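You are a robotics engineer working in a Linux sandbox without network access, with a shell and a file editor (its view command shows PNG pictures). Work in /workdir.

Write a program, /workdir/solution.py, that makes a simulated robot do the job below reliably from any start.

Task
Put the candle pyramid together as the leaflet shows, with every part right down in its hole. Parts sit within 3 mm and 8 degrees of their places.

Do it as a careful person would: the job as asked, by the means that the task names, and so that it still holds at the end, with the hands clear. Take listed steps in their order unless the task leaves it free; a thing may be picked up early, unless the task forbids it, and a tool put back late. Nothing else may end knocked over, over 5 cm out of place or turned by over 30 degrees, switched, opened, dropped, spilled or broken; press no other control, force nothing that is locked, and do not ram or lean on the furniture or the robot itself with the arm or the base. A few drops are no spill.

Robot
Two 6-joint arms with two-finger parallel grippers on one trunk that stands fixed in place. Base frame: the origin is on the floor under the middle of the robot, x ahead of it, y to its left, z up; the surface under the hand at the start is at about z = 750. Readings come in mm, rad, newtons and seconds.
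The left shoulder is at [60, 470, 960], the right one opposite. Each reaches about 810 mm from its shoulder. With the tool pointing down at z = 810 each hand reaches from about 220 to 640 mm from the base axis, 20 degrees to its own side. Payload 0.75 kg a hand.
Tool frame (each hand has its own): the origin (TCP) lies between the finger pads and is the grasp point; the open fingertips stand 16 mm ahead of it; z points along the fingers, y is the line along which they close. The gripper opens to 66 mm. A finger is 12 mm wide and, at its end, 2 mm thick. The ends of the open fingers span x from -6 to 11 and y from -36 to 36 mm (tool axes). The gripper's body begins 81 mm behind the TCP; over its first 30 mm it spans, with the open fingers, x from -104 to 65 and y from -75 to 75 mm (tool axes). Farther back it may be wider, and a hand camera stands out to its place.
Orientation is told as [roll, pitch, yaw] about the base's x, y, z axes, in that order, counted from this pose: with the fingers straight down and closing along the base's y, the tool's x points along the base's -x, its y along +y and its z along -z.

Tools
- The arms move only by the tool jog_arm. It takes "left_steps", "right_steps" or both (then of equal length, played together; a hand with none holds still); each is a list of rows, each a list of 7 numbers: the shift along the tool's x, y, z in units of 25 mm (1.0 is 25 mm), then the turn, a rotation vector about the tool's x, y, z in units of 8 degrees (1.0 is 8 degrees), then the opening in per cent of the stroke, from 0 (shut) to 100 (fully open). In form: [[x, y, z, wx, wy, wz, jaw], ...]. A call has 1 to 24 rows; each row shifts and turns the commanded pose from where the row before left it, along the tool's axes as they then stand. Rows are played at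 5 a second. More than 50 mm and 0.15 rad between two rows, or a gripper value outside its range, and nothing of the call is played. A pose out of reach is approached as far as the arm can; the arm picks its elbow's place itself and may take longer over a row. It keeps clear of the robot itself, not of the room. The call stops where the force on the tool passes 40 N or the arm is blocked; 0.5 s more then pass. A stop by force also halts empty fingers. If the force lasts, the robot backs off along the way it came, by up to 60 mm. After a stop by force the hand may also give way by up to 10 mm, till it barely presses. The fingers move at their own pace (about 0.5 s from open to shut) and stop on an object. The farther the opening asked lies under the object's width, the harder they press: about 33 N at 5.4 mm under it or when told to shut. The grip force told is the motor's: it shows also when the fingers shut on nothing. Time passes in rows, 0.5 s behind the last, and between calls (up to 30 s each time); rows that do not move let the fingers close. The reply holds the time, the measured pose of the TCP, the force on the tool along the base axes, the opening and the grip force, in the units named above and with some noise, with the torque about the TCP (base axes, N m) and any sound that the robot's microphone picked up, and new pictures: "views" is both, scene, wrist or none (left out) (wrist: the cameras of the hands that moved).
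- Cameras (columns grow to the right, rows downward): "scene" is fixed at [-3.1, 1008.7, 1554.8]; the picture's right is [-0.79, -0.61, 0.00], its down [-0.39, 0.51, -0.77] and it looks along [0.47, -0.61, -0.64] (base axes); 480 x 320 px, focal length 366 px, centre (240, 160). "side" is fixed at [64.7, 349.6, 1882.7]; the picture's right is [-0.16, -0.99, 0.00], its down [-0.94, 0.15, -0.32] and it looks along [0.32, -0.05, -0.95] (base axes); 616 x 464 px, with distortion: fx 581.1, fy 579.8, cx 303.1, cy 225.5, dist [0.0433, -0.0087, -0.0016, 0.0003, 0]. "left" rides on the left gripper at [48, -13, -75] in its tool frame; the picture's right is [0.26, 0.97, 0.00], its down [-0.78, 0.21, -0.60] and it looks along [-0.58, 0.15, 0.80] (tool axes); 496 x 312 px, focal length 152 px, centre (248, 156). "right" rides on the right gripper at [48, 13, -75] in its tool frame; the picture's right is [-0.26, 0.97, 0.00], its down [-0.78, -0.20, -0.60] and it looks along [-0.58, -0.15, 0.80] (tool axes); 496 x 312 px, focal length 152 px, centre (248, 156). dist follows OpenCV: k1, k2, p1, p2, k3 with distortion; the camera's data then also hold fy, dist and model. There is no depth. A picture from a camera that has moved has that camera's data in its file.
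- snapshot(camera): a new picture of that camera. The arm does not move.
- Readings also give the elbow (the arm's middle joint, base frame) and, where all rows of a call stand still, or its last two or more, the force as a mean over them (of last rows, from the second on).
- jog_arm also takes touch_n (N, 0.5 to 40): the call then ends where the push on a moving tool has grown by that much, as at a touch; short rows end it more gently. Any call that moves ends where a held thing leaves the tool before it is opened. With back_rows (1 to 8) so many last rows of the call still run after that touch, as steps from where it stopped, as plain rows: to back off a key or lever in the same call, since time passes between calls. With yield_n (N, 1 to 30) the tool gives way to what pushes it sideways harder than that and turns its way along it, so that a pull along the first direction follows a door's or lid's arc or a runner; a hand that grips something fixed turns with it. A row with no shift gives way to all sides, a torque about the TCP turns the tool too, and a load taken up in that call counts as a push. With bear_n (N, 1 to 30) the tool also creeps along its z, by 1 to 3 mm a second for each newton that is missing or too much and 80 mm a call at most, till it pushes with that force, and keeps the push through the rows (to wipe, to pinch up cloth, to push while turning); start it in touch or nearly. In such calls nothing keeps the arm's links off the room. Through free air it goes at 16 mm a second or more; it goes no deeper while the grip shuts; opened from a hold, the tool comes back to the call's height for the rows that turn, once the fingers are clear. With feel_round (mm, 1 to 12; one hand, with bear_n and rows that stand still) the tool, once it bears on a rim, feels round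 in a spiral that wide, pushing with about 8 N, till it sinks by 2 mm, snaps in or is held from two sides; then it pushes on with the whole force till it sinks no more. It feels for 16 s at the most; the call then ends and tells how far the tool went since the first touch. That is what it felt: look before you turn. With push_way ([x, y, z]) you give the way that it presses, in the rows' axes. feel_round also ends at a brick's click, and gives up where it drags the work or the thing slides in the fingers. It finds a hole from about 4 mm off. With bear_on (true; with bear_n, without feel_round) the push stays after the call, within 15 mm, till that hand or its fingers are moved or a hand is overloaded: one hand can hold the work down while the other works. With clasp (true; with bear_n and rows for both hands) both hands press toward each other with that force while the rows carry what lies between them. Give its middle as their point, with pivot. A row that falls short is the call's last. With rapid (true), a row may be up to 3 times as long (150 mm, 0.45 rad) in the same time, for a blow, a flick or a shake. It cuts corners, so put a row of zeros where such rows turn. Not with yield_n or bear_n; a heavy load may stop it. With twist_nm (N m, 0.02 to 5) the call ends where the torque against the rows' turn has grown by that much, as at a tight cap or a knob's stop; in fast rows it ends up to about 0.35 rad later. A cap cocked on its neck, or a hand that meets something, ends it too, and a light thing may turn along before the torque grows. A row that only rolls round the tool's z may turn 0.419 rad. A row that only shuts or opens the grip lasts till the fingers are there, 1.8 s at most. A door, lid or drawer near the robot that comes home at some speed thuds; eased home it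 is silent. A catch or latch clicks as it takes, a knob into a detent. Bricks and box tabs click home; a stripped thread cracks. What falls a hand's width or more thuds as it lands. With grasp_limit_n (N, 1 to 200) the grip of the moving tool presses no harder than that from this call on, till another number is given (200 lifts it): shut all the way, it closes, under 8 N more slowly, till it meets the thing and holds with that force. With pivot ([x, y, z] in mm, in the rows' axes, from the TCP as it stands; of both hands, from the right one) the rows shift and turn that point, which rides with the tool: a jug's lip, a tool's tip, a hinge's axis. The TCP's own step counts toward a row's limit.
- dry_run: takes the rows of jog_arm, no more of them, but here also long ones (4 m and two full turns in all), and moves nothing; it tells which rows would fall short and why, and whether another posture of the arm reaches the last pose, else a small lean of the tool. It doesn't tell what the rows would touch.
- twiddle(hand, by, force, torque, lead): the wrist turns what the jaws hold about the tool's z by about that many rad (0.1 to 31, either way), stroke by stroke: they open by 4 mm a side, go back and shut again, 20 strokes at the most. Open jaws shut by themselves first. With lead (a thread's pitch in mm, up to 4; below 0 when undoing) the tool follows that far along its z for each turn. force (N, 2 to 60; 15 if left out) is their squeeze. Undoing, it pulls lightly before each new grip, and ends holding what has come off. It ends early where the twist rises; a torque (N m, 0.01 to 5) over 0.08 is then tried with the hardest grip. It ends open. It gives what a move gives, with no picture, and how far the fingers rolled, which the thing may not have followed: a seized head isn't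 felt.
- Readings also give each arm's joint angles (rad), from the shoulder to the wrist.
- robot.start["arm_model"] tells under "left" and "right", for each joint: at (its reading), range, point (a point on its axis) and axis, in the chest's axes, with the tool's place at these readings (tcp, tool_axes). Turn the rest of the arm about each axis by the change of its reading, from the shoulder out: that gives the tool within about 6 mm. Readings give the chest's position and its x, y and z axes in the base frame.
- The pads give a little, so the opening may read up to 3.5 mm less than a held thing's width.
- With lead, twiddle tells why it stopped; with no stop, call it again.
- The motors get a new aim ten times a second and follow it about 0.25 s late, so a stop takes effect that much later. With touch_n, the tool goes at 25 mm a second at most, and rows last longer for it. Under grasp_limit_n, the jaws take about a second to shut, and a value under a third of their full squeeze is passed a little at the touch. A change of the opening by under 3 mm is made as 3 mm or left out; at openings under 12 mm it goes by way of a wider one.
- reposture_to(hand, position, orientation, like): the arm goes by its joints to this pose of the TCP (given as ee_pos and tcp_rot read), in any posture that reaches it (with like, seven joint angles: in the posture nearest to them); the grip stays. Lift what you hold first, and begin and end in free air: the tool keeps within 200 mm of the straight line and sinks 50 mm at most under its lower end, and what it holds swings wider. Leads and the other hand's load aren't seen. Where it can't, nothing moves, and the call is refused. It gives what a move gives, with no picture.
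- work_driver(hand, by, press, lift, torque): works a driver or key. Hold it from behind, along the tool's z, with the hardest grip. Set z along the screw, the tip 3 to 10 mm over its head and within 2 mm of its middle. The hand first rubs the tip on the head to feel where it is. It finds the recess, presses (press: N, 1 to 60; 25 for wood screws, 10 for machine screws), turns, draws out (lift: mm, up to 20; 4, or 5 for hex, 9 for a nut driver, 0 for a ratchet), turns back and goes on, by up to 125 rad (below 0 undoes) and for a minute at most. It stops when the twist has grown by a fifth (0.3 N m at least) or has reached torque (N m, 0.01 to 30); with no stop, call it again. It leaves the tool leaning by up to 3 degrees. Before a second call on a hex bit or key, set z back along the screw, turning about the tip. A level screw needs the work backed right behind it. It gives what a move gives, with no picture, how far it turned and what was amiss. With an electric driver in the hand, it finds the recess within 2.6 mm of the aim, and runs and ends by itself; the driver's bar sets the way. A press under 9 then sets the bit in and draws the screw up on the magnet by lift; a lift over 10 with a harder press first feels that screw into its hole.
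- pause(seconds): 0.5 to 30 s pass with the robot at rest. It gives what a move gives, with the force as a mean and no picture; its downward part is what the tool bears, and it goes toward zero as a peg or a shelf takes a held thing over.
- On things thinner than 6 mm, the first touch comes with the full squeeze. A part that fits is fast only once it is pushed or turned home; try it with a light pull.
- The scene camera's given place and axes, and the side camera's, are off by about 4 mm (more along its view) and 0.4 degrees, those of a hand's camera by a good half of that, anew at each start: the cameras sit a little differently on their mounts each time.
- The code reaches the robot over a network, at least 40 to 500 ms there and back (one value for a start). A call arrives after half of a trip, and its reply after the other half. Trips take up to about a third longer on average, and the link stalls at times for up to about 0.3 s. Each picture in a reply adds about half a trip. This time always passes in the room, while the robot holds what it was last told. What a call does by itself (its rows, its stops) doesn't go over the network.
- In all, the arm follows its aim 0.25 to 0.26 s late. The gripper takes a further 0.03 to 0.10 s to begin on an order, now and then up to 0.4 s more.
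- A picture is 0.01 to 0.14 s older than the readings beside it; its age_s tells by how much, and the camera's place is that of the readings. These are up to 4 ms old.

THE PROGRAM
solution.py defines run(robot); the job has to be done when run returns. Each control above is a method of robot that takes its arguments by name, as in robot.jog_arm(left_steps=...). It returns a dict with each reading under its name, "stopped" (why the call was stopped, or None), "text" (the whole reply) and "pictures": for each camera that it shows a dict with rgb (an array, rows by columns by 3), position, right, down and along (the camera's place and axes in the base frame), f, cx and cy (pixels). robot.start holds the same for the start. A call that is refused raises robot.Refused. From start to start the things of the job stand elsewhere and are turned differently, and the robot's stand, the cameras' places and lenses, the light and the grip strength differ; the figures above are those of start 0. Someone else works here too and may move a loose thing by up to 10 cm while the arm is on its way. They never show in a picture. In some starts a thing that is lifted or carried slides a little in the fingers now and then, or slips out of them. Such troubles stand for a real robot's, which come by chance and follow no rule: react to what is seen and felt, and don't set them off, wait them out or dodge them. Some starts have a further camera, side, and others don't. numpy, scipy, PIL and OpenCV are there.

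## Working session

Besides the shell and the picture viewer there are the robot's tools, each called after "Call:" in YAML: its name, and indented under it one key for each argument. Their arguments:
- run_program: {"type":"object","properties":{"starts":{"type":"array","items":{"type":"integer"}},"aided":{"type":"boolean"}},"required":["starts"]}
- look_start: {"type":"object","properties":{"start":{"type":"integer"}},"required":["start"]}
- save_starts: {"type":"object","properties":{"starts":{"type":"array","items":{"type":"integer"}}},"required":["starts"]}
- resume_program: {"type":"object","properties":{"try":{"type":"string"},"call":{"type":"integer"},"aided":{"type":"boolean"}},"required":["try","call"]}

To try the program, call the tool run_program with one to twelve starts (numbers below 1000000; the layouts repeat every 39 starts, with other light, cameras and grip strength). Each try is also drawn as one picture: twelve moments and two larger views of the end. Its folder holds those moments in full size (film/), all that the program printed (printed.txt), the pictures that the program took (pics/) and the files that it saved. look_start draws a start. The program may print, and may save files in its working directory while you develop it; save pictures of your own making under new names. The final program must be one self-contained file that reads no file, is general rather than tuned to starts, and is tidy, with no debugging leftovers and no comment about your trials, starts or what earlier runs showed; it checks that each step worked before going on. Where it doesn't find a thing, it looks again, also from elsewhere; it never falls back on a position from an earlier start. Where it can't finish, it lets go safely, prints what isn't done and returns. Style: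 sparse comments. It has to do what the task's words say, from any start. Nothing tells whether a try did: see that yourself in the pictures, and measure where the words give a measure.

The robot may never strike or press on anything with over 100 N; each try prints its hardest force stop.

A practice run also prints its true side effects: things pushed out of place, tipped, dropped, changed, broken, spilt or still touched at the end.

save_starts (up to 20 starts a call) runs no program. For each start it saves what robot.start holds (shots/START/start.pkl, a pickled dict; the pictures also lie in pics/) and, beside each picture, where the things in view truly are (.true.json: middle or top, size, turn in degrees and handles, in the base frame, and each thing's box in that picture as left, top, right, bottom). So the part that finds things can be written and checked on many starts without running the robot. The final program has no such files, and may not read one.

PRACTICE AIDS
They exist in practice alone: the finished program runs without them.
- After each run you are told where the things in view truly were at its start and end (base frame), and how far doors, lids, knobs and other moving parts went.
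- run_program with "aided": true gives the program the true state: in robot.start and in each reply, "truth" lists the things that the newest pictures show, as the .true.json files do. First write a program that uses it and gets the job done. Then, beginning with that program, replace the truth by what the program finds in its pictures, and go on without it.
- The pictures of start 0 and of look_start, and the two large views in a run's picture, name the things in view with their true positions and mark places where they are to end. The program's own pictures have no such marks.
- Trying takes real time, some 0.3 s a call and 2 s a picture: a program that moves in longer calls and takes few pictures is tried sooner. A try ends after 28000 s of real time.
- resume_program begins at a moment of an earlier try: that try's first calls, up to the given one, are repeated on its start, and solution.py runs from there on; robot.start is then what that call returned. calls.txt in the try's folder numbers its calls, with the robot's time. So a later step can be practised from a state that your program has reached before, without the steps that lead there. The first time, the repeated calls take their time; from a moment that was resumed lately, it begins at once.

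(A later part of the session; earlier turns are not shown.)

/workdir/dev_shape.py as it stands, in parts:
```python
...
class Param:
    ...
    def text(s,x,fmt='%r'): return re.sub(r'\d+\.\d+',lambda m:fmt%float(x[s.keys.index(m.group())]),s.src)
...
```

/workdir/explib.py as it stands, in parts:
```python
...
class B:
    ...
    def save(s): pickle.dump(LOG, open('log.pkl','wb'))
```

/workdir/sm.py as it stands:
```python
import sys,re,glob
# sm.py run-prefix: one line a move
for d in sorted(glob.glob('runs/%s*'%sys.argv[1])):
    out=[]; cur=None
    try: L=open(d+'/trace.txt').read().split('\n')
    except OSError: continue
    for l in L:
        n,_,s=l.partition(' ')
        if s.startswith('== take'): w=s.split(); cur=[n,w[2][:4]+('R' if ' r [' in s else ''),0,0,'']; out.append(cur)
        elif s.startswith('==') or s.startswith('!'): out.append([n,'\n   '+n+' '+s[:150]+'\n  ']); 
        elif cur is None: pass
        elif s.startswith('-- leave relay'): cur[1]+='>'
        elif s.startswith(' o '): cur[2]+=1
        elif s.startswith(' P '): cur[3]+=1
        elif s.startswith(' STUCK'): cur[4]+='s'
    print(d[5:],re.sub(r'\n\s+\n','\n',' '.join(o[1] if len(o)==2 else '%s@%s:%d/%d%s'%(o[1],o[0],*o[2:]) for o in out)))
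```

```bash
cd /workdir; cat t93.py; sed -i 's/038_/043_/' t93.py; python t93.py 2>&1 | tail -15; python t110.py 043 2>&1 | cut -c1-200 | tail -52; ls runs/043_start195
```

```text
from dev import *
import glob
for run in sorted(glob.glob('runs/038_*')):
    if not os.path.exists(run+'/rec.pkl'): continue
    f=open(run+'/rec.pkl','rb'); last={}; n=0; first=None
    while 1:
        try: o=pickle.load(f)[2]
        except Exception: break
        if isinstance(o,dict) and o.get('truth'):
            t=[(x['name'][-6:],x['centre'],x['tilt']) for x in o['truth'] if ('candle' in x['name'] or 'post' in x['name']) and 'base' not in x['name']]
            if first is None: first=[x for x in t if x[2]>20]
            for x in t:
                if x[2]>150 and x[1][2]>800: last.setdefault(x[0],[]).append(n)
        n+=1
    print(run[5:],first,{k:(v[0],v[-1],len(v)) for k,v in last.items()},n)
043_start195 [] {} 1274
043_start198 [] {} 1198
043_start202 [] {} 1250
043_start207 [] {} 1283
043_start209 [] {} 1411
043_start210 [] {} 1292
043_start211 [] {} 1389
043_start221 [('candle', [415.0, -54.0, 769.0], 90)] {} 1220
043_start224 [] {} 1299
043_start226 [] {} 1471
043_start232 [] {} 1665
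043_start233 [] {} 1612
043_start195 188 2 P [0.5,-0.1,-0.5] t 0.3 s 0.81 off [-0.1 ['   1/  0', '   1/  0'] 
043_start195 265 5 P [-0.1,-0.3,0.5] t 0.5 s 0.81 off [0.4, ['   2/  0', '   2/  0'] 
043_start195 341 5 P [-0.2,0.3,0.1] t 0.8 s 0.81 off [0.4,0 ['   0/  0', '   0/  0'] 
043_start195 398 3 P [-0.3,-0.1,-0.6] t 0.3 s 0.82 off [0.2 ['   0/  0', '   0/  0'] 
043_start198 221 5 P [0.4,-0.1,0] t 0.8 s 0.86 off [0.3,0.1 ['   0/  1', '   0/  1'] 
043_start198 275 1 P [0.4,0.3,0.2] t 0.1 s 0.9 ['   0/  1', '   1/  1'] 
043_start198 340 2 P [0.9,0,-0.3] t 0.2 s 0.88 off [-0.2,0. ['   0/  0', '   0/  0'] 
043_start198 393 4 P [-0.4,0,-0.4] t 0.4 s 0.89 off [0.1,0. ['   1/  0', '   1/  0'] 
043_start202 235 1 P [0.1,0.1,-0.3] t 0.1 s 0.87 ['   1/  0', '   1/  0'] 
043_start202 291 5 P [0.2,0.1,-0.2] t 0.2 s 0.89 off [0.2,0 ['   0/  0', '   1/  0'] 
043_start202 340 2 P [0.4,0.1,-0.1] t 0.3 s 0.87 off [0.2,- ['   0/  0', '   0/  0'] 
043_start202 387 2 P [0.2,0.3,0.6] t 0.2 s 0.89 off [-0.3,- ['   0/  0', '   1/  0'] 
043_start207 167 2 P [0.3,0.1,0.3] t 0.3 s 0.84 off [0.3,-0 ['   1/  0', '   1/  0'] 
043_start207 211 2 P [0.3,0.3,-0.1] t 0.2 s 0.82 off [0.1,- ['   1/  0', '   1/  0'] 
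043_start207 274 3 P [0.2,0,-0.1] t 0.1 s 0.82 off [0.5,0] ['   1/  0', '   1/  0'] 
043_start207 318 1 P [-0.8,0.2,-0.9] t 0.1 s 0.85 ['   1/  0', '   1/  0'] 
043_start209 375 2 P [0.5,-0.1,-0.4] t 0.2 s 0.87 off [0.1, ['   1/  0', '   1/  0'] 
043_start209 472 5 P [-0.1,0.1,-0.3] t 0.7 s 0.89 off [0.3, ['   0/  0', '   1/  0'] 
043_start209 525 2 P [0,-0.5,0.5] t 0.3 s 0.9 off [-0.2,0.2 ['   1/  0', '   1/  0'] 
043_start209 622 5 P [0,-0.5,-0.4] t 0.5 s 0.89 off [-0.2,0 ['   1/  0', '   1/  0'] 
043_start210 242 2 P [0.4,-0.3,0] t 0.1 s 0.83 off [0.1,-0. ['   1/  0', '   2/  0'] 
043_start210 308 4 P [-0.4,0.3,-0.3] t 0.3 s 0.81 off [0.5, ['   1/  0', '   1/  0'] 
043_start210 376 2 P [0.8,-0.2,0] t 0.2 s 0.84 off [0,0.1] ['   1/  0', '   1/  0'] 
043_start210 457 5 P [-0.2,0.3,-0.3] t 0.6 s 0.88 off [0.2, ['   0/  0', '   0/  0'] 
043_start211 366 5 P [0,0.2,-0.1] t 0.5 s 0.83 off [0.4,-0. ['   0/  0', '   0/  0'] 
043_start211 425 1 P [0.1,-0.2,0.8] t 0.3 s 0.85 ['   2/  0', '   2/  0'] 
043_start211 480 4 P [0.4,-0.1,0.2] t 0.3 s 0.84 off [0.2,- ['   0/  0', '   1/  0'] 
043_start211 520 2 P [0.5,0,0.5] t 0.2 s 0.87 off [0.2,0] ['   1/  0', '   1/  0'] 
043_start221 254 5 P [0.4,-0.2,-0.4] t 0.1 s 0.86 off [0.5, ['   1/  0', '   1/  0'] 
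043_start221 296 1 P [0.4,-0.1,0.5] t 0.3 s 0.89 ['   1/  0', '   1/  0'] 
043_start221 376 5 P [0.1,0.1,0] t 0.6 s 0.85 off [0.3,0.2] ['   1/  0', '   1/  0'] 
043_start221 428 1 P [0.5,-0.5,0.1] t 0.3 s 0.87 ['   1/  0', '   1/  0'] 
043_start224 337 5 P [0.1,-0.1,-0.5] t 0.5 s 0.84 off [0.2, ['   0/  0', '   0/  0'] 
043_start224 408 5 P [0.1,-0.4,-0.9] t 0.9 s 0.83 off [0,-0 ['   0/  1', '   0/  1'] 
043_start224 462 3 P [-0.1,0.2,-0.4] t 0.4 s 0.83 off [0.2, ['   0/  0', '   0/  0'] 
043_start224 507 1 P [0.1,0.1,-0.1] t 0.4 s 0.87 ['   2/  0', '   2/  0'] 
043_start226 328 5 P [0.1,0.2,0] t 0.6 s 0.85 off [0.3,-0.1 ['   0/  0', '   0/  0'] 
043_start226 399 3 P [0.1,-0.1,0.2] t 0.5 s 0.87 off [0.1,- ['   1/  0', '   1/  0'] 
043_start226 447 2 P [-0.3,0,-0.5] t 0.4 s 0.87 off [0.4,-0 ['   1/  0', '   1/  0'] 
043_start226 541 5 P [-0.3,0.2,-0.1] t 0.4 s 0.9 off [0.3,0 ['   0/  0', '   0/  0'] 
043_start232 166 3 P [0,0,0.1] t 0.3 s 0.89 off [0,-0.1] ['   1/  0', '   1/  0'] 
043_start232 218 2 P [0.1,-0.5,-0.5] t 0.3 s 0.9 off [0.3,0 ['   1/  0', '   1/  0'] 
043_start232 326 5 P [-0.5,0.1,0] t 0.3 s 0.9 off [0.3,0] ['   1/  0', '   1/  0'] 
043_start232 388 2 P [0.8,0.1,-0.6] t 0.2 s 0.91 off [-0.1, ['   1/  0', '   1/  0'] 
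043_start233 181 2 P [0.5,-0.5,-0.4] t 0.2 s 0.8 off [-0.5, ['   1/  0', '   1/  0'] 
043_start233 255 5 P [-0.3,-0.4,0.5] t 0.3 s 0.81 off [0.1, ['   2/  0', '   2/  0'] 
043_start233 307 1 P [-0.1,0.5,0] t 0.2 s 0.84 ['   1/  0', '   1/  0'] 
043_start233 346 1 P [0,-0.2,0.3] t 0.1 s 0.86 ['   1/  0', '   1/  0'] 
calls.txt
film
film.png
pics
printed.txt
rec.pkl
solution.py
states.pkl
trace.txt
```

```bash
cd /workdir && python sm.py 043 | grep -v "^ *$" | grep "043_\|!" | cut -c1-150 | head -120
```

```text
043_start195 
   1066 ! stopped stopped in row 3 (left hand): the held thing left the tool; the commanded pose is now the measured one
   1066 ! TROUBLE the vane is not where it was in take>slide>follow>play
   1068 ! forget vane
043_start198 
   427 ! unsure look 0.83
   432 ! unsure look 0.71
   435 ! unsure look 0.65
   522 ! replan
   573 ! replan
043_start202 
   351 ! replan
   904 ! approach again
   909 ! swung [-0.6,6.1,-0.6] [-1,0.1,0.5] s 0.9
   1068 ! replan
   1074 ! replan
   1101 ! put_away
043_start207 
   435 ! TROUBLE the hub shaft is not where it was in take>seize>reach>review>track_loose
   437 ! forget hub shaft
   898 ! replan
   941 ! put_away
043_start209 
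   1315 ! unsure look 0.75
   1319 ! unsure look 0.86
   1322 ! unsure look 0.86
043_start210 
   522 ! TROUBLE the hub shaft is not where it was in take>seize>reach>review>track_loose
   524 ! forget hub shaft
   583 ! replan
   776 ! TROUBLE the hub shaft is not where it was in step>advance>carry_out>track_loose
   778 ! forget hub shaft
   907 ! approach again
   911 ! swung [-0.4,0,-0.4] [-0.3,0,0.4] s 0.87
043_start211 
   200 ! replan
   605 ! unsure look 0.48
   1009 ! approach again
   1014 ! swung [-0.4,0.8,-0.9] [-0.2,0,-0.3] s 0.9
043_start221 
   537 ! replan
   1049 ! replan
043_start224 
043_start226 
   723 ! replan
   1174 ! replan
043_start232 
   1100 ! swung [1.5,33,-1] [-1,-0.2,2.3] s 0.78
   1100 ! TROUBLE the vane hangs badly in the hand in approach>reach>review
   1103 ! put_away
   1422 ! TROUBLE the vane does not go in in run>enter
   1426 ! put_away
   1426 ! let_go
   1435 ! forget vane
043_start233 
   818 ! approach again
   822 ! swung [-0.2,0.2,-0.5] [-0.3,0,-0.2] s 0.86
   825 ! TROUBLE the vane hangs badly in the hand in approach>reach>review
   828 ! put_away
   828 ! let_go
   836 ! forget vane
   955 ! replan
   1048 ! approach again
   1053 ! swung [0.3,1.5,0.1] [-0.4,0,-0.1] s 0.85
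   1053 ! TROUBLE the vane hangs badly in the hand in approach>review
   1056 ! put_away
   1272 ! put_away
   1542 ! approach again
   1547 ! swung [-0.2,0.6,-0.5] [-0.3,0,-0.3] s 0.84
```

View /workdir/runs/043_start232/film.png

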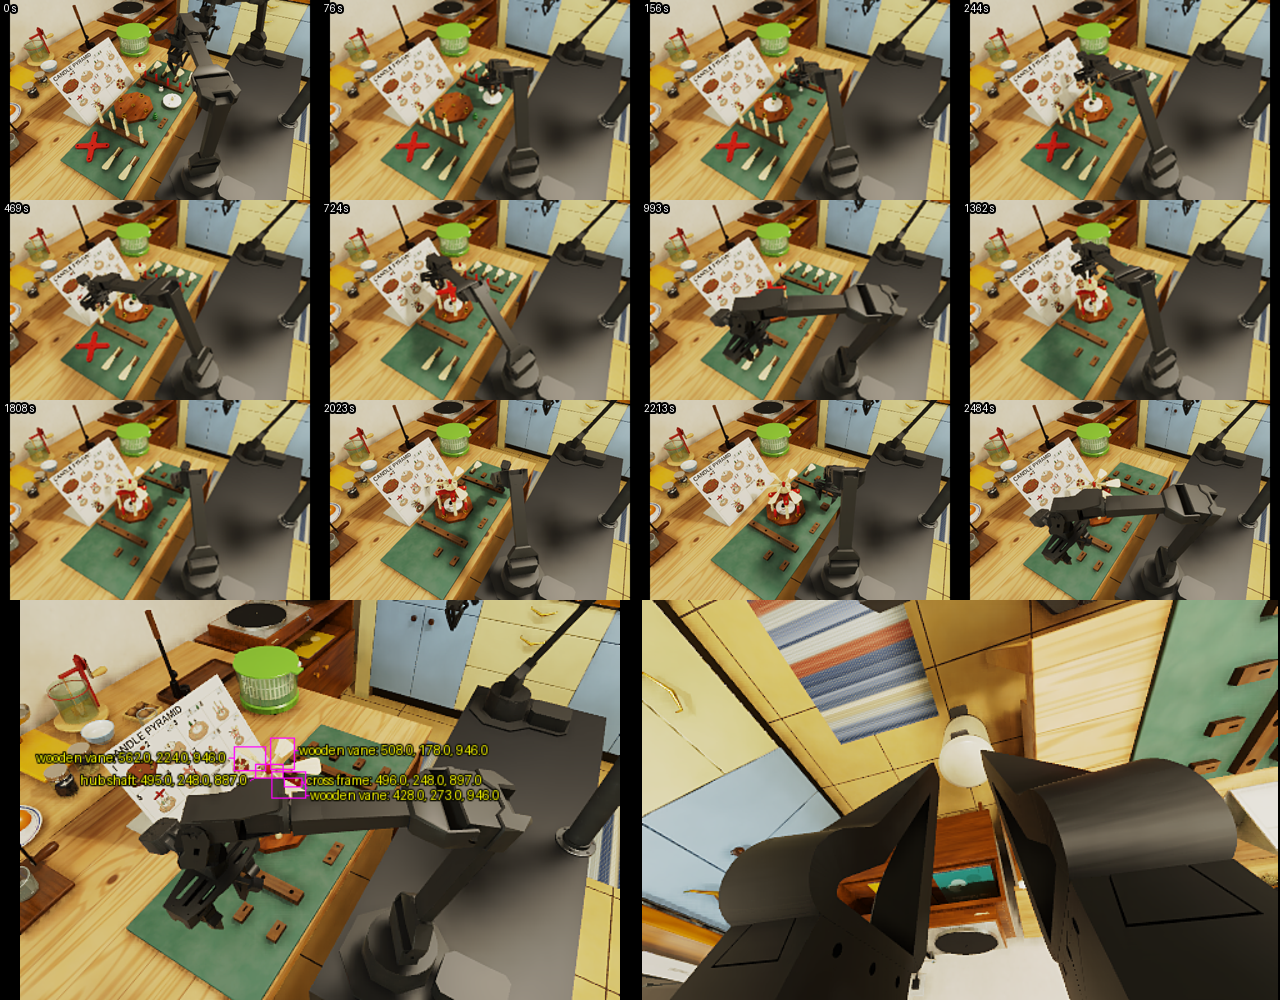

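```bash
cd /workdir && ls runs/043_start232/film; ls runs/043_start232/pics | tail -4; head -c 600 runs/043_start232/printed.txt; tail -5 runs/043_start232/calls.txt | cut -c1-200; cat build.sh; awk 'length>120' src/*.py
```

```text
00_0s.png
01_76s.png
02_156s.png
03_244s.png
04_469s.png
05_724s.png
06_993s.png
07_1362s.png
08_1808s.png
09_2023s.png
10_2213s.png
11_2484s.png
991_left.json
991_left.png
997_left.json
997_left.png
trouble: the vane hangs badly in the hand
trouble: the vane does not go in
the pyramid is complete
1660 2475.2 s reposture_to
1661 2476.1 s reposture_to
1662 2481.7 s jog_arm
1663 2482.6 s jog_arm
1664 2483.5 s reposture_to
cat src/[a-z]_*.py "$@" > solution.py
```

```bash
cd /workdir && cat > endpics.py <<'E'
import sys,glob,os,re
from PIL import Image, ImageDraw
runs=sorted(glob.glob('runs/'+sys.argv[1]+'*'))
k=int(sys.argv[2]) if len(sys.argv)>2 else 1
tiles=[]
for r in runs:
    fs=sorted(glob.glob(r+'/pics/*_left.png')+glob.glob(r+'/pics/*_right.png'),key=lambda f:int(os.path.basename(f).split('_')[0]))
    im=Image.open(fs[-k]).convert('RGB').crop((128,10,368,230)).resize((384,352),Image.LANCZOS)
    ImageDraw.Draw(im).text((4,4),r[5:]+' '+os.path.basename(fs[-k]),fill=(255,0,255))
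    tiles.append(im)
W=4; H=(len(tiles)+W-1)//W
M=Image.new('RGB',(384*W,352*H))
for i,t in enumerate(tiles): M.paste(t,(384*(i%W),352*(i//W)))
M.save('v/end.png')
E
python endpics.py 043 1
```

```text
(no output)
```

View /workdir/v/end.png

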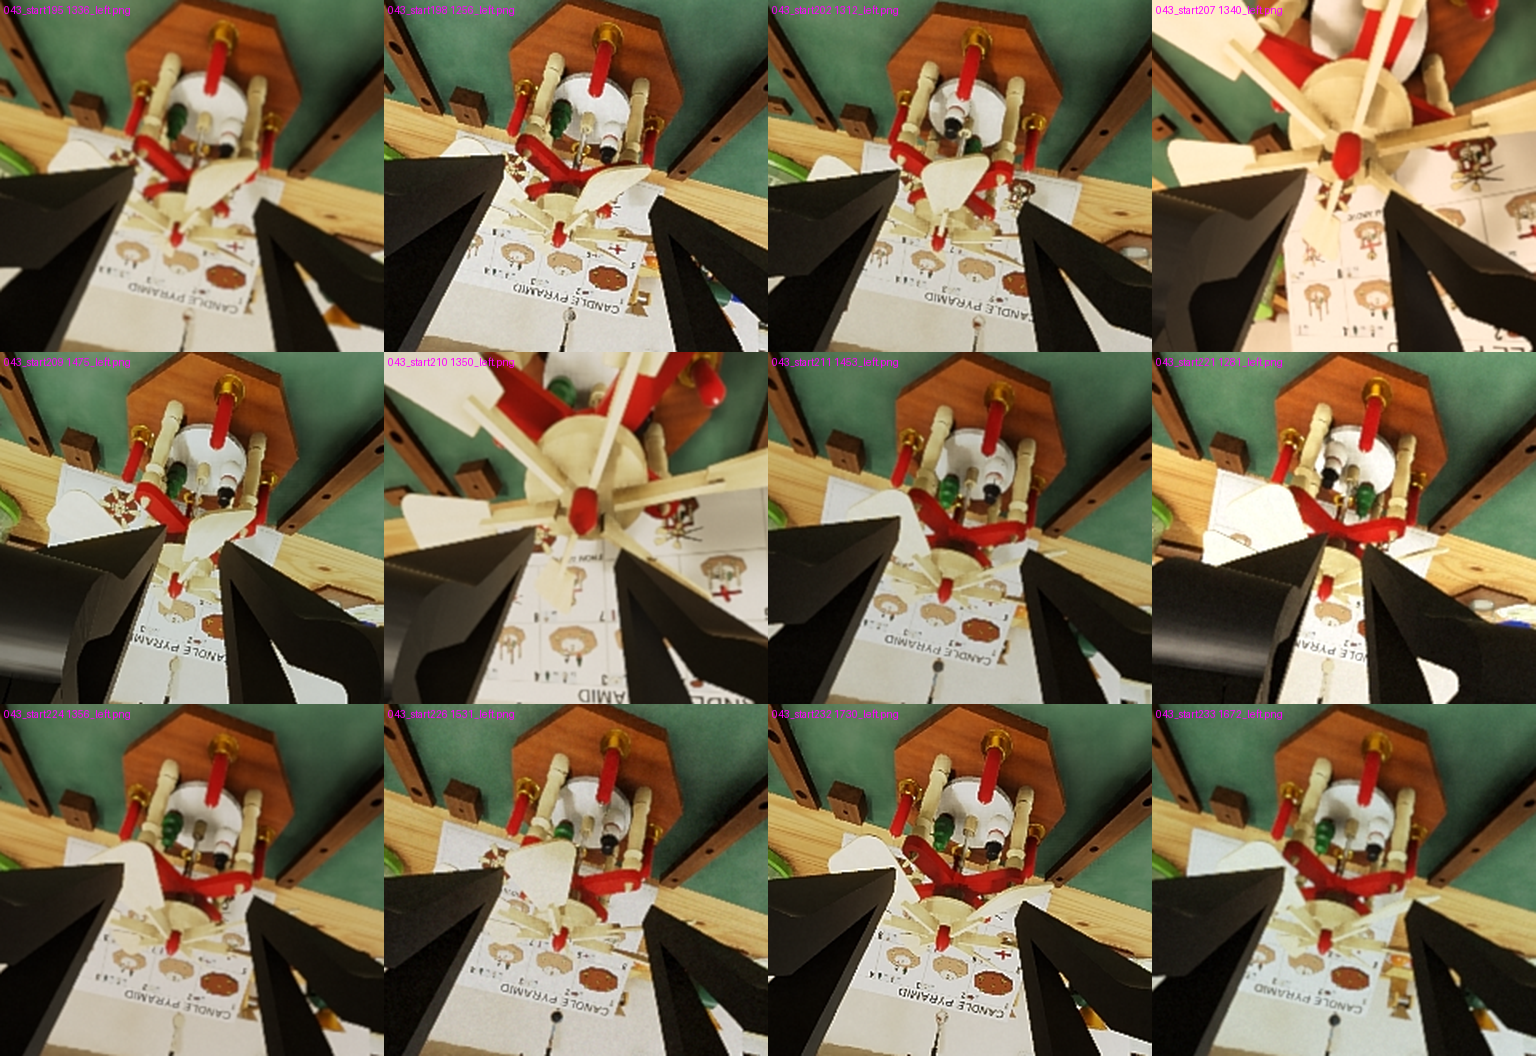

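```bash
cd /workdir && cat > endpics.py <<'E'
import sys,glob,os,re
from PIL import Image, ImageDraw
runs=sorted(glob.glob('runs/'+sys.argv[1]+'*'))
tiles=[]
for r in runs:
    if sys.argv[2]=='film':
        f=sorted(glob.glob(r+'/film/*.png'))[-1]; im=Image.open(f).convert('RGB'); w,h=im.size
        im=im.crop((int(.27*w),int(.22*h),int(.67*w),int(.77*h)))
    else:
        fs=sorted(glob.glob(r+'/pics/*_%s.png'%sys.argv[2]),key=lambda f:int(os.path.basename(f).split('_')[0]))
        f=fs[-int(sys.argv[3])]; im=Image.open(f).convert('RGB').crop((128,10,368,230))
    im=im.resize((384,352),Image.LANCZOS)
    ImageDraw.Draw(im).text((4,4),r[5:]+' '+os.path.basename(f),fill=(255,0,255))
    tiles.append(im)
W=4; H=(len(tiles)+W-1)//W
M=Image.new('RGB',(384*W,352*H))
for i,t in enumerate(tiles): M.paste(t,(384*(i%W),352*(i//W)))
M.save('v/end.png')
E
python endpics.py 043 right 1; sed -n '/^def park/,/^def /p' src/*.py; grep -n "^PARKS" src/*.py; ls runs/043_start232/pics | grep -c scene
```

```text
def park(cell, arm):
    q = solved(arm, pose(PARKS[arm.side], tool(0)))
    if np.abs(q - arm.q).max() > 0.1:
        travel(cell, arm, q)


def reach(cell, arm, goal, review):
src/f_paths.py:11:PARKS = {'left': (300, 620, 1060), 'right': (300, -520, 1060)}
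16
```

View /workdir/v/end.png

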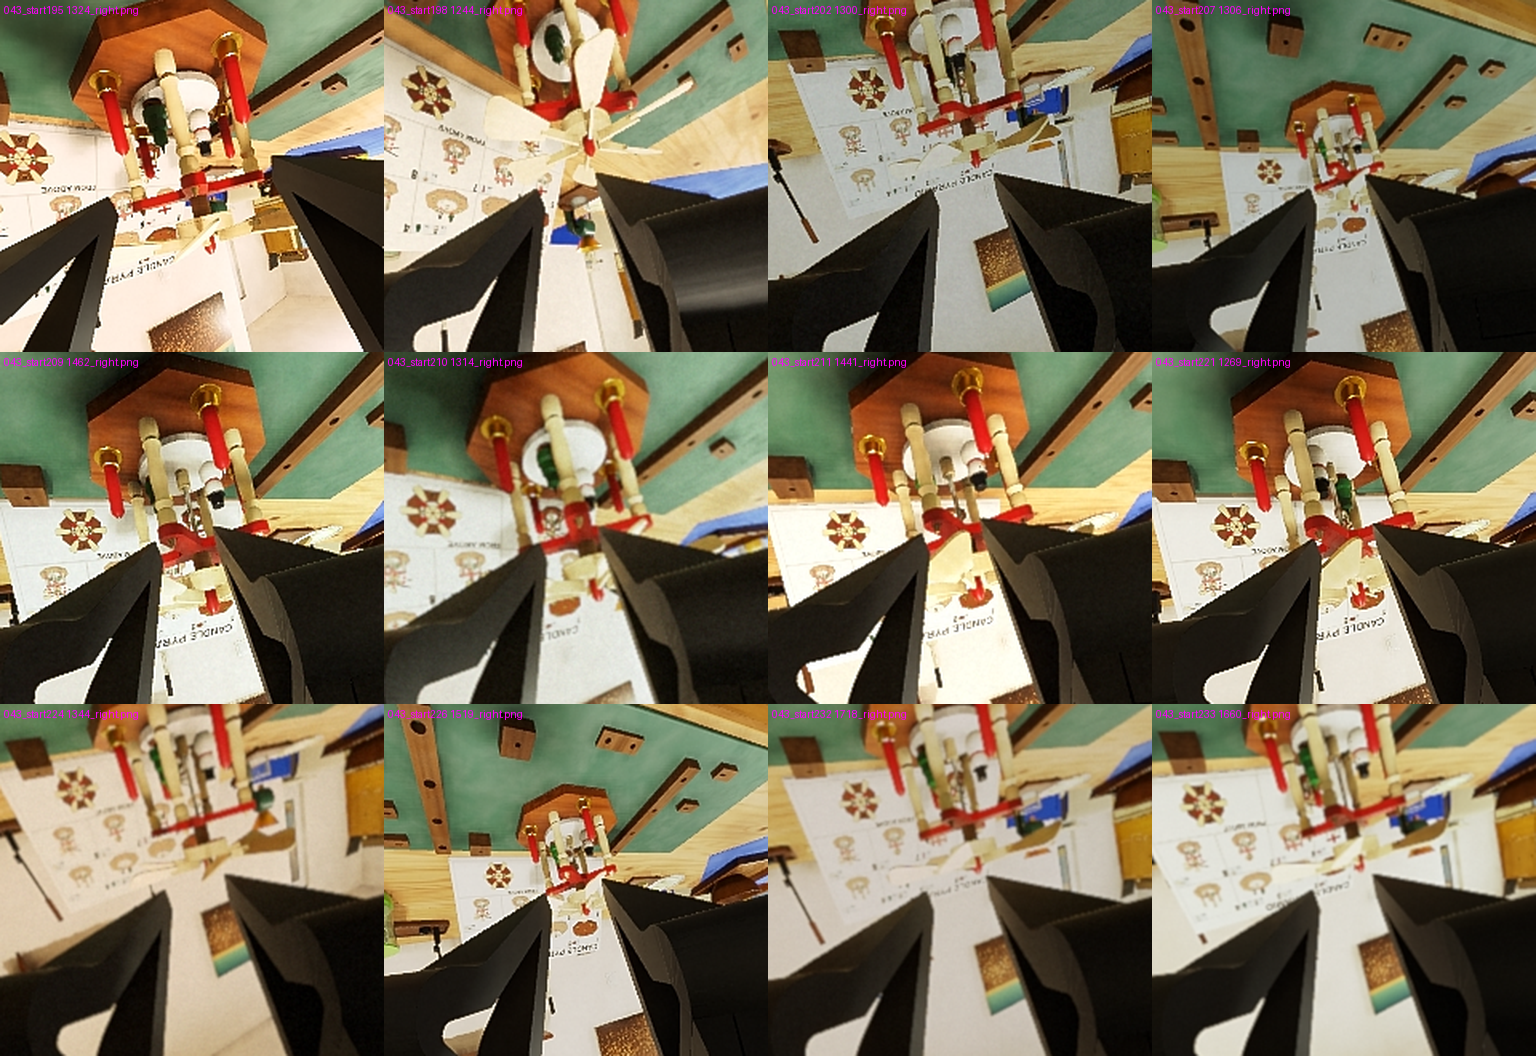

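```bash
cd /workdir && cat src/a_geo.py src/b_parts.py
```

```text
"""Builds the candle pyramid in the leaflet's order.

Models of the kit and its parts are fitted to the edges in the pictures. That finds the parts, tells where a hand
truly is, aims each part at its hole and shows whether it has gone in.
"""
import contextlib
import itertools
import math

import cv2
import numpy as np
from scipy.spatial import ConvexHull

X, Y, Z = np.eye(3)
DEG = math.pi / 180
MAT, TABLE, RACK, BOARD, BRASS, CREAM, WHITE, RED, GREEN, BLACK, STEEL, HOLE, OTHER = range(13)


# ---------------------------------------------------------------- poses

def norm(v):
    return float(np.linalg.norm(v))


def unit(v):
    v = np.asarray(v, float)
    return v / (np.linalg.norm(v, axis=-1, keepdims=True) + 1e-12)


def dot(a, b):
    return np.einsum('...i,...i->...', a, b)


def cross(a, b):
    a, b, ahead, behind = np.asarray(a), np.asarray(b), [1, 2, 0], [2, 0, 1]
    return a[..., ahead] * b[..., behind] - a[..., behind] * b[..., ahead]


def rot(v):
    return cv2.Rodrigues(np.asarray(v, float))[0]


def rotvec(R):
    v = np.array([R[2, 1] - R[1, 2], R[0, 2] - R[2, 0], R[1, 0] - R[0, 1]]) / 2
    s, c = norm(v), (np.trace(R) - 1) / 2
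    if c < -0.99:
        return cv2.Rodrigues(np.ascontiguousarray(R))[0].ravel()
    return v * (math.atan2(s, c) / s if s > 1e-12 else 1.0)


def pose(p=(0, 0, 0), R=None):
    T = np.eye(4)
    T[:3, 3] = p
    if R is not None:
        T[:3, :3] = R
    return T


def spin(angle, axis=Z, about=(0, 0, 0)):
    R = rot(np.asarray(axis, float) * angle)
    return pose(np.asarray(about, float) - R @ about, R)


def inv(T):
    return pose(-T[:3, :3].T @ T[:3, 3], T[:3, :3].T)


def apply(T, P):
    return np.asarray(P, float) @ T[:3, :3].T + T[:3, 3]


def shifted(T, d):
    return pose(T[:3, 3] + d, T[:3, :3])


def nudge(T, d):
    """Shift by d[:3] and turn by d[3:] about the pose's own origin, in the outer axes."""
    return pose(T[:3, 3] + d[:3], rot(d[3:]) @ T[:3, :3])


def gap(T, T0):
    return np.r_[T[:3, 3] - T0[:3, 3], rotvec(T[:3, :3] @ T0[:3, :3].T)]


def angle(a, b):
    return math.atan2(norm(cross(a, b)), float(np.dot(a, b)))


def swing(a, b):
    axis = cross(a, b)
    if norm(axis) < 1e-9:
        axis = cross(a, X if abs(a[0]) < 0.9 else Y)
    return rot(unit(axis) * angle(a, b))


# ---------------------------------------------------------------- shapes

def polygon(r, n, turn=0.0):
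    return [(r * math.cos(a), r * math.sin(a)) for a in np.arange(n) * 2 * math.pi / n + turn]


class Shape:
    """A union of cone frustums and convex hulls, with the edges that a camera can see on it."""

    def __init__(self, step=2.0):
        self.step = step
        self.cones, self.hulls, self.edges = [], [], []

    def _edge(self, P, tangent, n1, n2, spacing, colour):
        parts = np.broadcast_arrays(P, tangent, n1, n2)
        self.edges.append(np.c_[np.hstack(parts), np.tile([spacing, colour], (len(P), 1))])

    def _circle(self, r):
        a = np.linspace(0, 2 * math.pi, int(np.clip(round(r * 1.6 / self.step) * 4, 12, 120)), endpoint=False)
        return np.c_[np.cos(a), np.sin(a), 0 * a], np.c_[-np.sin(a), np.cos(a), 0 * a]

    def _line(self, a, b):
        n = int(max(2, round(norm(b - a) / self.step)))
        return a + np.outer((np.arange(n) + 0.5) / n, b - a), unit(b - a), norm(b - a) / n

    def lathe(self, colour, profile, at=(0, 0, 0)):
        at = np.array(at, float)
        full = np.array([(0, profile[0][1]), *profile, (0, profile[-1][1])], float)
        slope = unit(np.diff(full, axis=0))
        for (r0, z0), (r1, z1) in zip(profile, profile[1:]):
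            if z1 > z0:
                self.cones.append([*(at + z0 * Z), *Z, r0, r1, z1 - z0, colour])
        for (r, z), a, b in zip(full[1:], slope, slope[1:]):
            if r > 0.5 and a[0] * b[1] - a[1] * b[0] > 0.05:
                out, along = self._circle(r)
                self._edge(at + r * out + z * Z, along, out * a[1] - Z * a[0], out * b[1] - Z * b[0],
                           2 * math.pi * r / len(out), -1)
        return self

    def hull(self, colour, points, edges=True):
        points = np.asarray(points, float)
        h = ConvexHull(points)
        _, first = np.unique(np.round(h.equations, 5) + 0.0, axis=0, return_index=True)
        self.hulls.append((h.equations[first], points, colour))
        found = {}
        for f, (corners, others) in enumerate(zip(h.simplices, h.neighbors)):
            for k, g in enumerate(others):
                if edges and h.equations[f, :3] @ h.equations[g, :3] < 0.9995:
                    found[tuple(sorted(np.delete(corners, k)))] = h.equations[f, :3], h.equations[g, :3]
        for (i, j), normals in sorted(found.items()):
            P, along, spacing = self._line(points[i], points[j])
            self._edge(P, along, *normals, spacing, -1)
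        return self

    def prism(self, colour, outline, z0, z1, T=np.eye(4), edges=True):
        return self.hull(colour, apply(T, [(x, y, z) for z in (z0, z1) for x, y in outline]), edges)

    def box(self, colour, xs, ys, zs, T=np.eye(4), edges=True):
        return self.hull(colour, apply(T, list(itertools.product(xs, ys, zs))), edges)

    def hole(self, at, r, facing=Z, colour=HOLE):
        out, along = self._circle(r)
        self._edge(np.add(at, r * out), along, facing, out, 2 * math.pi * r / len(out), colour)
        return self

    def slot(self, xs, ys, z, T=np.eye(4)):
        corners = apply(T, [(xs[0], ys[0], z), (xs[1], ys[0], z), (xs[1], ys[1], z), (xs[0], ys[1], z)])
        for a, b in zip(corners, np.roll(corners, -1, 0)):
            P, along, spacing = self._line(a, b)
            self._edge(P, along, Z, cross(along, Z), spacing, HOLE)
        return self

    def done(self):
        self.cones = np.array(self.cones, float).reshape(-1, 10)
        self.edges = np.vstack(self.edges) if self.edges else np.zeros((0, 14))
        c = self.cones
        balls = [np.c_[c[:, :3] + c[:, 3:6] * c[:, 8:9] / 2, np.hypot(c[:, 6:8].max(1), c[:, 8] / 2)]]
        for _, points, _ in self.hulls:
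            middle = (points.min(0) + points.max(0)) / 2
            balls.append([[*middle, np.linalg.norm(points - middle, axis=1).max()]])
        self.balls = np.vstack(balls)
        self.colours = np.r_[c[:, 9], [h[2] for h in self.hulls]].astype(int)
        low, high = (self.balls[:, :3] - self.balls[:, 3:]).min(0), (self.balls[:, :3] + self.balls[:, 3:]).max(0)
        self.middle = (low + high) / 2
        self.radius = (np.linalg.norm(self.balls[:, :3] - self.middle, axis=1) + self.balls[:, 3]).max()
        counts = np.maximum(1, np.round(c[:, 8] / self.step)).astype(int)
        self.flanks = np.array([(k, (i + 0.5) / n, side, c[k, 8] / n) for k, n in enumerate(counts)
                                for i in range(n) for side in (-1, 1)]).reshape(-1, 4)
        return self

    def surface(self, spacing):
        """Points spread over the shape's skin, and their colours."""
        found = []
        for *at, _, _, _, r0, r1, h, colour in self.cones:
            profile = np.array([(0, 0), (r0, 0), (r1, h), (0, h)])
            for a, b in zip(profile, profile[1:]):
                for r, z in np.linspace(a, b, 2 + int(norm(b - a) / spacing)):
                    ring = np.array(polygon(r, 3 + int(6.3 * r / spacing)))
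                    found.append(np.c_[ring + at[:2], np.tile((at[2] + z, colour), (len(ring), 1))])
        for _, points, colour in self.hulls:
            for a, b, c in points[ConvexHull(points).simplices]:
                n = 1 + int(max(norm(b - a), norm(c - a), norm(c - b)) / spacing)
                u, v = np.nonzero(np.add.outer(np.arange(n + 1), np.arange(n + 1)) <= n)
                found.append(np.c_[a + np.outer(u / n, b - a) + np.outer(v / n, c - a), np.full(len(u), colour)])
        found = np.vstack(found)
        found = found[np.argsort(-np.linalg.norm(found[:, :3] - self.middle, axis=1))]
        found = found[np.unique(np.floor(found[:, :3] / spacing), axis=0, return_index=True)[1]]
        found = found[self.distance(found[:, :3], 1.0) > -0.3]
        return found[:, :3], found[:, 3].astype(int)

    def outline(self, eye):
        """Edge points with their tangent, outward way, spacing, the colour inside a mark and whether they count."""
        e = self.edges
        sight = eye - e[:, :3]
        f1, f2 = dot(e[:, 6:9], sight), dot(e[:, 9:12], sight)
        mark = e[:, 13] >= 0
        usable = np.where(mark, f1 > 0.15 * np.linalg.norm(sight, axis=1), f1 * f2 < 0)
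        out = np.where(mark[:, None], e[:, 9:12], e[:, 6:9] + e[:, 9:12])
        k, share, side, spacing = self.flanks.T
        c = self.cones[k.astype(int)]
        axis, slope = c[:, 3:6], (c[:, 7] - c[:, 6]) / c[:, 8]
        v = eye - c[:, :3]
        height = dot(v, axis)
        v = v - height[:, None] * axis
        cos = (c[:, 6] + slope * height) / (np.linalg.norm(v, axis=1) + 1e-9)
        seen, cos, v = np.abs(cos) < 0.97, np.clip(cos, -1, 1), unit(v)
        way = cos[:, None] * v + (side * np.sqrt(1 - cos ** 2))[:, None] * cross(axis, v)
        h = share * c[:, 8]
        P = c[:, :3] + h[:, None] * axis + (c[:, 6] + slope * h)[:, None] * way
        return (np.vstack([e[:, :3], P]), np.vstack([e[:, 3:6], unit(axis + slope[:, None] * way)]),
                np.vstack([out, way - slope[:, None] * axis]), np.r_[e[:, 12], spacing],
                np.r_[e[:, 13], -np.ones(len(P))].astype(int), np.r_[usable, seen])

    def cast(self, eye, rays):
        """Distance along each unit ray to the shape, and the colour met."""
        depth, colour = np.full(len(rays), np.inf), np.full(len(rays), OTHER)
        v = self.balls[:, :3] - eye
        ahead = rays @ v.T
        outside = dot(v, v) - self.balls[:, 3] ** 2
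        i, k = np.nonzero((outside < 0) | ((ahead > 0) & (ahead ** 2 > outside)))
        t = np.full(len(i), np.inf)
        round_ = k < len(self.cones)
        with np.errstate(all='ignore'):
            t[round_] = self._meet_cones(eye, rays[i[round_]], self.cones[k[round_]])
            for h in np.unique(k[~round_]):
                planes, m = self.hulls[h - len(self.cones)][0], k == h
                rate = rays[i[m]] @ planes[:, :3].T
                reach = -(planes[:, :3] @ eye + planes[:, 3]) / rate
                enter = np.where(rate < 0, reach, -np.inf).max(1)
                leave = np.where(rate >= 0, reach, np.inf).min(1)
                t[m] = np.where((enter < leave) & (enter > 0), enter, np.inf)
        order = np.argsort(-t)
        order = order[np.isfinite(t[order])]
        depth[i[order]], colour[i[order]] = t[order], self.colours[k[order]]
        return depth, colour

    @staticmethod
    def _meet_cones(eye, d, c):
        o, axis, slope = eye - c[:, :3], c[:, 3:6], (c[:, 7] - c[:, 6]) / c[:, 8]
        oz, dz = dot(o, axis), dot(d, axis)
        r, dr = c[:, 6] + slope * oz, slope * dz
        A, B, C = 1 - dz ** 2 - dr ** 2, dot(o, d) - oz * dz - r * dr, dot(o, o) - oz ** 2 - r ** 2
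        best = np.full(len(d), np.inf)
        for t in ((-B - np.sqrt(B * B - A * C)) / A, (-B + np.sqrt(B * B - A * C)) / A):
            best = np.where((t > 0) & (t < best) & (np.abs(oz + t * dz - c[:, 8] / 2) <= c[:, 8] / 2), t, best)
        for t in (-oz / dz, (c[:, 8] - oz) / dz):
            best = np.where((t > 0) & (t < best) & (A * t * t + 2 * B * t + C <= 0), t, best)
        return best

    def distance(self, P, within=30.0):
        """Signed distance of points from the shape, cut off at `within`."""
        best = np.full(len(P), within)
        b = self.balls
        i, k = np.nonzero(dot(P, P)[:, None] - 2 * P @ b[:, :3].T + dot(b[:, :3], b[:, :3]) < (b[:, 3] + within) ** 2)
        round_ = k < len(self.cones)
        c = self.cones[k[round_]]
        o = P[i[round_]] - c[:, :3]
        h = dot(o, c[:, 3:6])
        side = np.sqrt(np.maximum(dot(o, o) - h * h, 0)) - c[:, 6] - (c[:, 7] - c[:, 6]) * np.clip(h / c[:, 8], 0, 1)
        end = np.maximum(-h, h - c[:, 8])
        np.minimum.at(best, i[round_], np.where((side > 0) & (end > 0), np.hypot(side, end), np.maximum(side, end)))
        for h in np.unique(k[~round_]):
            planes, m = self.hulls[h - len(self.cones)][0], i[k == h]
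            best[m] = np.minimum(best[m], (P[m] @ planes[:, :3].T + planes[:, 3]).max(1))
        return best


def cast(bodies, eye, rays):
    """Nearest hit among (shape, pose) pairs: distance, colour and the body's index."""
    depth, colour, which = np.full(len(rays), np.inf), np.full(len(rays), OTHER), np.full(len(rays), -1)
    for n, (shape, T) in enumerate(bodies):
        v = apply(T, shape.middle) - eye
        outside = v @ v - shape.radius ** 2
        near = np.nonzero(rays @ v > math.sqrt(outside))[0] if outside > 0 else np.arange(len(rays))
        if len(near):
            t, c = shape.cast(apply(inv(T), eye), rays[near] @ T[:3, :3])
            m = t < depth[near]
            depth[near[m]], colour[near[m]], which[near[m]] = t[m], c[m], n
    return depth, colour, which


# ---------------------------------------------------------------- the kit (mm; origin under the middle of the base)

BOARD_TOP, POST_AT, CUP_AT, PEG_AT, SLOT_AT = 19.8, 48.0, 83.1, 34.0, 22.1
MAT_X, MAT_Y = (-234.4, 112.7), (-458.0, 416.6)
QUARTERS = np.arange(4) * math.pi / 2


def kit_shape():
    s = Shape(4.0).box(MAT, MAT_X, MAT_Y, (-2, 0))
    racks = [(-45.5, 169.8, 144.5, 15.1, 19.8), (-45.7, -245, 144.5, 15, 15.9), (64.5, -175.1, 19.9, 19.9, 29.8),
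             (-170.2, -135.2, 20.1, 20.1, 19.6), (-193, 15.2, 12.6, 35.2, 8.1)]
    racks += [(-185 + 89.5 * i, 262.6, 12, 21.9, 14.8) for i in range(2)]
    racks += [(-185 + 84.7 * i, -322.8, 12, 21.9, 14.8) for i in range(4)]
    for x, y, a, b, h in racks:
        s.box(RACK, (x - a, x + a), (y - b, y + b), (0, h))
    return s.done()


def base_shape():
    s = Shape(3.0).prism(BOARD, polygon(110.2, 8, math.pi / 8), 0, BOARD_TOP)
    for a in QUARTERS:
        cup = apply(spin(a), (CUP_AT, 0, 0))
        s.hole(apply(spin(a), (POST_AT, POST_AT, BOARD_TOP)), 5.0)
        s.lathe(BRASS, [(14.9, BOARD_TOP), (14.9, 23), (9.9, 23), (9.9, 33.9)], cup).hole(cup + 33.9 * Z, 7.2)
    return s.lathe(BRASS, [(11.1, BOARD_TOP), (11.1, 25.1)]).hole((0, 0, 25.1), 3.0).done()


def post_shape():
    return Shape().lathe(CREAM, [
        (4, 0), (5, 3), (5, 15), (9.1, 15), (9.1, 28.5), (6, 33), (9.2, 38), (7.6, 42.5), (7.5, 97), (9.2, 100),
        (6, 105.5), (9.1, 110), (9.1, 124), (4.1, 124), (4.1, 135.5), (1.5, 142.5)]).done()


def candle_shape():
    return Shape().lathe(RED, [(5.1, 0), (6.9, 4), (6.9, 65.2), (2.1, 70.3)]).done()


def fir_shape():
    s = Shape().lathe(CREAM, [(3, 0), (4, 2), (4, 8)]).lathe(BOARD, [(11.2, 8), (11.2, 11.8), (3.8, 11.8), (3.8, 16.6)])
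    return s.lathe(GREEN, [(13.2, 16.6), (13.2, 25), (10.8, 27), (10.8, 37.7), (7.7, 40), (7.7, 51.7), (2.6, 54),
                           (0.5, 64.5)]).done()


def snowman_shape():
    s = Shape().lathe(WHITE, [(3, 0), (4, 2), (4, 8), (9.6, 8), (13.6, 14.2), (13.6, 23.7), (8.7, 32.4), (10.4, 36.8),
                              (10.4, 43.3), (7, 48)])
    return s.lathe(BLACK, [(10.6, 48), (10.6, 49.6), (7.2, 49.6), (7.2, 62.4)]).done()


def disc_shape():
    s = Shape(3.0).lathe(STEEL, [(1, 0), (2.6, 5), (2.6, 19)]).lathe(WHITE, [(50.8, 19), (50.8, 27.3)])
    s.lathe(CREAM, [(7.9, 27.3), (7.9, 49)]).hole((0, 0, 49), 3.1)
    return s.hole((PEG_AT, 0, 27.3), 3.8).hole((-PEG_AT, 0, 27.3), 3.8).done()


def cross_shape():
    s = Shape()
    end = [(67.8 + 12.2 * math.cos(a), 12.2 * math.sin(a)) for a in np.linspace(-1, 1, 9) * math.pi / 2]
    for a in (1, 3):
        s.prism(RED, end + [(-x, y) for x, y in end], 0, 10.5, spin(a * math.pi / 4))
    s.lathe(RED, [(24, 0), (24, 10.5)]).hole((0, 0, 10.5), 3.3)
    for a in QUARTERS:
        s.hole(apply(spin(a), (POST_AT, POST_AT, 10.5)), 4.1)
    return s.done()


def hub_shape():
    s = Shape().lathe(STEEL, [(1, 0), (2.6, 5), (2.6, 104)])
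    s.lathe(CREAM, [(9.4, 104), (9.4, 128.2), (34.1, 128.2), (34.1, 146.2)])
    s.lathe(RED, [(7.1, 146.2), (7.1, 166), (2.6, 173)])
    for k in range(6):
        s.slot((SLOT_AT - 7.1, SLOT_AT + 7.1), (-2.1, 2.1), 146.2, spin(k * math.pi / 3))
    return s.done()


def vane_shape():
    s = Shape().box(CREAM, (-7.1, 44), (-2.1, 2.1), (0, 12.6)).box(CREAM, (-7.1, 7.1), (-2.1, 2.1), (-15, 0))
    edge = [(36, 11), (92, 22.3), (98, 20.8), (102.5, 16), (104, 8)]
    return s.prism(CREAM, edge + [(x, -y) for x, y in edge], -1.4, 1.4, pose((0, 0, 6.3), rot(X * 29 * DEG))).done()


PAD = np.array([2.5, 0, 10])


def tool(heading, tilt=0.0):
    """Fingers down, then tipped by `tilt` toward `heading`; the camera is on the near side."""
    return rot(Z * heading) @ rot(-Y * tilt) @ np.diag([-1.0, 1, -1])


class Grasp:
    """The tool's pose on a part, the part's width there and how little that hold is liked.

    `askew` is the angle by which the pads are off the faces that they close on."""

    def __init__(self, at, heading, tilt, width, cost, short=0, roll=0, askew=0):
        self.T = pose(at, rot(X * (roll + askew) * DEG) @ tool(heading, tilt * DEG)) @ pose(-PAD - short * Z)
        self.width, self.askew, self.cost = width, askew * DEG, cost + short / 4 + abs(askew) / 12


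def round_grasps(*places, best=20):
    return [Grasp((0, 0, h), 0, tilt, width, cost + abs(tilt - best) / 30 + 1.5 * (tilt < 0), short)
            for h, width, cost, steepest, flattest in places for tilt in (-15, -5, 5, 15, *range(-140, 141, 10))
            for short in (0, 3.5) if steepest <= abs(tilt) <= flattest and (not short or abs(tilt) >= 40)]


class Kind:
    """A sort of part. Its origin is the tip that goes into a hole; `folds` is its symmetry, 0 if it is round."""

    def __init__(self, name, shape, count, folds, key, rests, holders, grasps):
        self.name, self.shape, self.count, self.folds, self.key = name, shape, count, folds, np.array(key, float)
        self.rests, self.holders, self.grasps = [rot(np.array(r) * DEG) for r in rests], holders, grasps
        self.points = shape.surface(4.0)[0]
        skin, colours = shape.surface(2.0)
        pick = np.random.default_rng(0).permutation(len(skin))[:170]
        self.skin, self.colours = skin[pick], colours[pick]
        self.normals = unit(np.stack([shape.distance(self.skin + d) - shape.distance(self.skin - d)
                                      for d in 0.4 * np.eye(3)], 1))
        self.colour = np.bincount(colours).argmax()
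        self.lying = next((R for R in self.rests if abs(R[2, 2]) < 0.25), None)

    def look_alikes(self, T):
        """This pose, and those that a rough look may take for it."""
        if self is CROSS and T[2, 2] < 0:
            return [T @ spin(math.pi, X, (0, 0, 5.25))]
        if self in (POST, CANDLE, SNOWMAN, FIR) and abs(T[2, 2]) < 0.7:
            return [T, T @ spin(math.pi, X, self.skin[self.colours == self.colour].mean(0) * Z)]
        at, back = apply(T, self.key), pose(-self.key)
        if self is HUB and not -0.4 < T[2, 2] < 0.4:
            return [T] + [pose(at, rot(Z * a) @ self.rests[-1]) @ back for a in self.spins()[::2]]
        if self is VANE:
            flat = pose(at, rot(Z * math.atan2(T[1, 0], T[0, 0])) @ rot(X * -29 * DEG)) @ back
            return [U @ spin(a, X, (0, 0, 6.3)) for U in (T, flat) for a in (0, math.pi)]
        return [T]

    def spins(self):
        return np.arange(self.folds or 36) * 2 * math.pi / (self.folds or 36)


def tipped(*angles):
    return [(0, a, 0) for a in angles]


RACK_X = (-165, -85, -5, 75)
DISC = Kind('snow disc', disc_shape(), 1, 0, (0, 0, 25), tipped(0, 21, 35), [(pose((-170.2, -135, 0)), 19)],
            round_grasps((40, 15.8, 0, 0, 50), best=10))
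FIR = Kind('fir', fir_shape(), 1, 0, (0, 0, 30), tipped(0, 101),
           [(pose((-192.8, 15.2 + y, -0.6)), 8) for y in (22, -22)],
           round_grasps((35.5, 21.6, 0, 0, 100), (48.5, 15.4, 0.3, 0, 100), (22, 26.4, 1, 50, 110)))
SNOWMAN = Kind('snowman', snowman_shape(), 1, 0, (0, 0, 22), tipped(0, 95), FIR.holders,
               round_grasps((44, 20.8, 0, 0, 40), (61, 14.4, 0.4, 0, 90), (20, 27.2, 1, 40, 110)))
POST = Kind('post', post_shape(), 4, 0, (0, 0, 70), tipped(0, 90), [(pose((x, 170, 4.6)), 15) for x in RACK_X],
            round_grasps((118, 18.2, 0, 0, 90), (75, 15, 0.6, 20, 110), (52, 15, 1.2, 70, 110)))
CROSS = Kind('cross frame', cross_shape(), 1, 4, (0, 0, 8), tipped(0), [], [
    Grasp(rot(Z * a) @ (r, 0, 10.5), a + heading, tilt, width, cost + abs(tilt - 5) / 30)
    for a, r, width, cost in ((0, 0, 48, 0), (math.pi / 4, 38, 24.4, 0.8)) for heading in (0, math.pi)[:1 + (r > 0)]
    for tilt in range(-20, 51, 10)])
CANDLE = Kind('candle', candle_shape(), 4, 0, (0, 0, 40), tipped(0, 90), [(pose((x, -245, 0)), 16) for x in RACK_X],
              round_grasps((59, 13.8, 0, 0, 110), (65, 13.8, 0.6, 0, 100), (42, 13.8, 0.5, 20, 110),
                           (20, 13.8, 1, 70, 110)))
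HUB = Kind('hub shaft', hub_shape(), 1, 0, (0, 0, 137), tipped(0, 78, 90, 139), [(pose((64.5, -175.1, -0.5)), 30)],
           round_grasps((159, 14.2, 0, 0, 70), (112, 18.8, 1.5, 90, 140), best=25))
VANE = Kind('vane', vane_shape(), 6, 1, (72, 0, 6), [(roll, 0, 0) for roll in (0, -29, -70, 70, 151, 180)],
            [(pose((x, y, 16.2), rot(Z * math.copysign(math.pi / 2, y)) @ rot(Y * 3.5 * DEG)), 13.6)
             for x, y in [(-185.3 + 89.6 * i, 255) for i in range(2)] + [(-185 + 84.7 * i, -315.2) for i in range(4)]],
            [Grasp((min(x, 23 - min(tilt * math.cos(heading), 0) ** 2 / 380), 0, z), heading, tilt, 4.2,
                   cost + abs(tilt - 10) / 30 + (tilt < 0))
             for x, z, cost in ((4, 12, 0), (11, 12, 0.5), (23, 10.5, 2.2)) for heading in (0, math.pi)
             for tilt in range(-50, 61, 10)])
VANE.lying = rot(Y * 10.5 * DEG) @ rot(X * -25 * DEG)
PICKUPS = [Grasp(at, heading, tilt, width, cost + abs(tilt - 10) / 30, roll=roll, askew=askew)
           for at, width, roll, cost in (
               ((4, 0, 12), 4.2, 0, 0), ((23, 0, 10.5), 4.2, 0, 0.3), ((0, 0, -10), 4.2, 180, 0),
               ((25, 0, 3), 4.2, 180, 0.5), ((27, -3, 6.3), 12.6, 90, 0.5), ((27, 3, 6.3), 12.6, -90, 0.5),
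               ((78, -8.7, 1.5), 2.8, 119, 1), ((78, 8.7, 11.1), 2.8, -61, 1))
           for heading in (0, math.pi) for tilt in range(-30, 61, 10) for askew in (0, -15, 15, -30, 30)]
FINIAL = [Grasp((0, 0, h), 0, tilt, 14.2, abs(tilt - 15) / 30 + (h - 160) / 8)
          for h in (160, 164, 167, 169) for tilt in range(-10, 51, 10)]
KINDS = DISC, CROSS, HUB, VANE, POST, SNOWMAN, FIR, CANDLE
```

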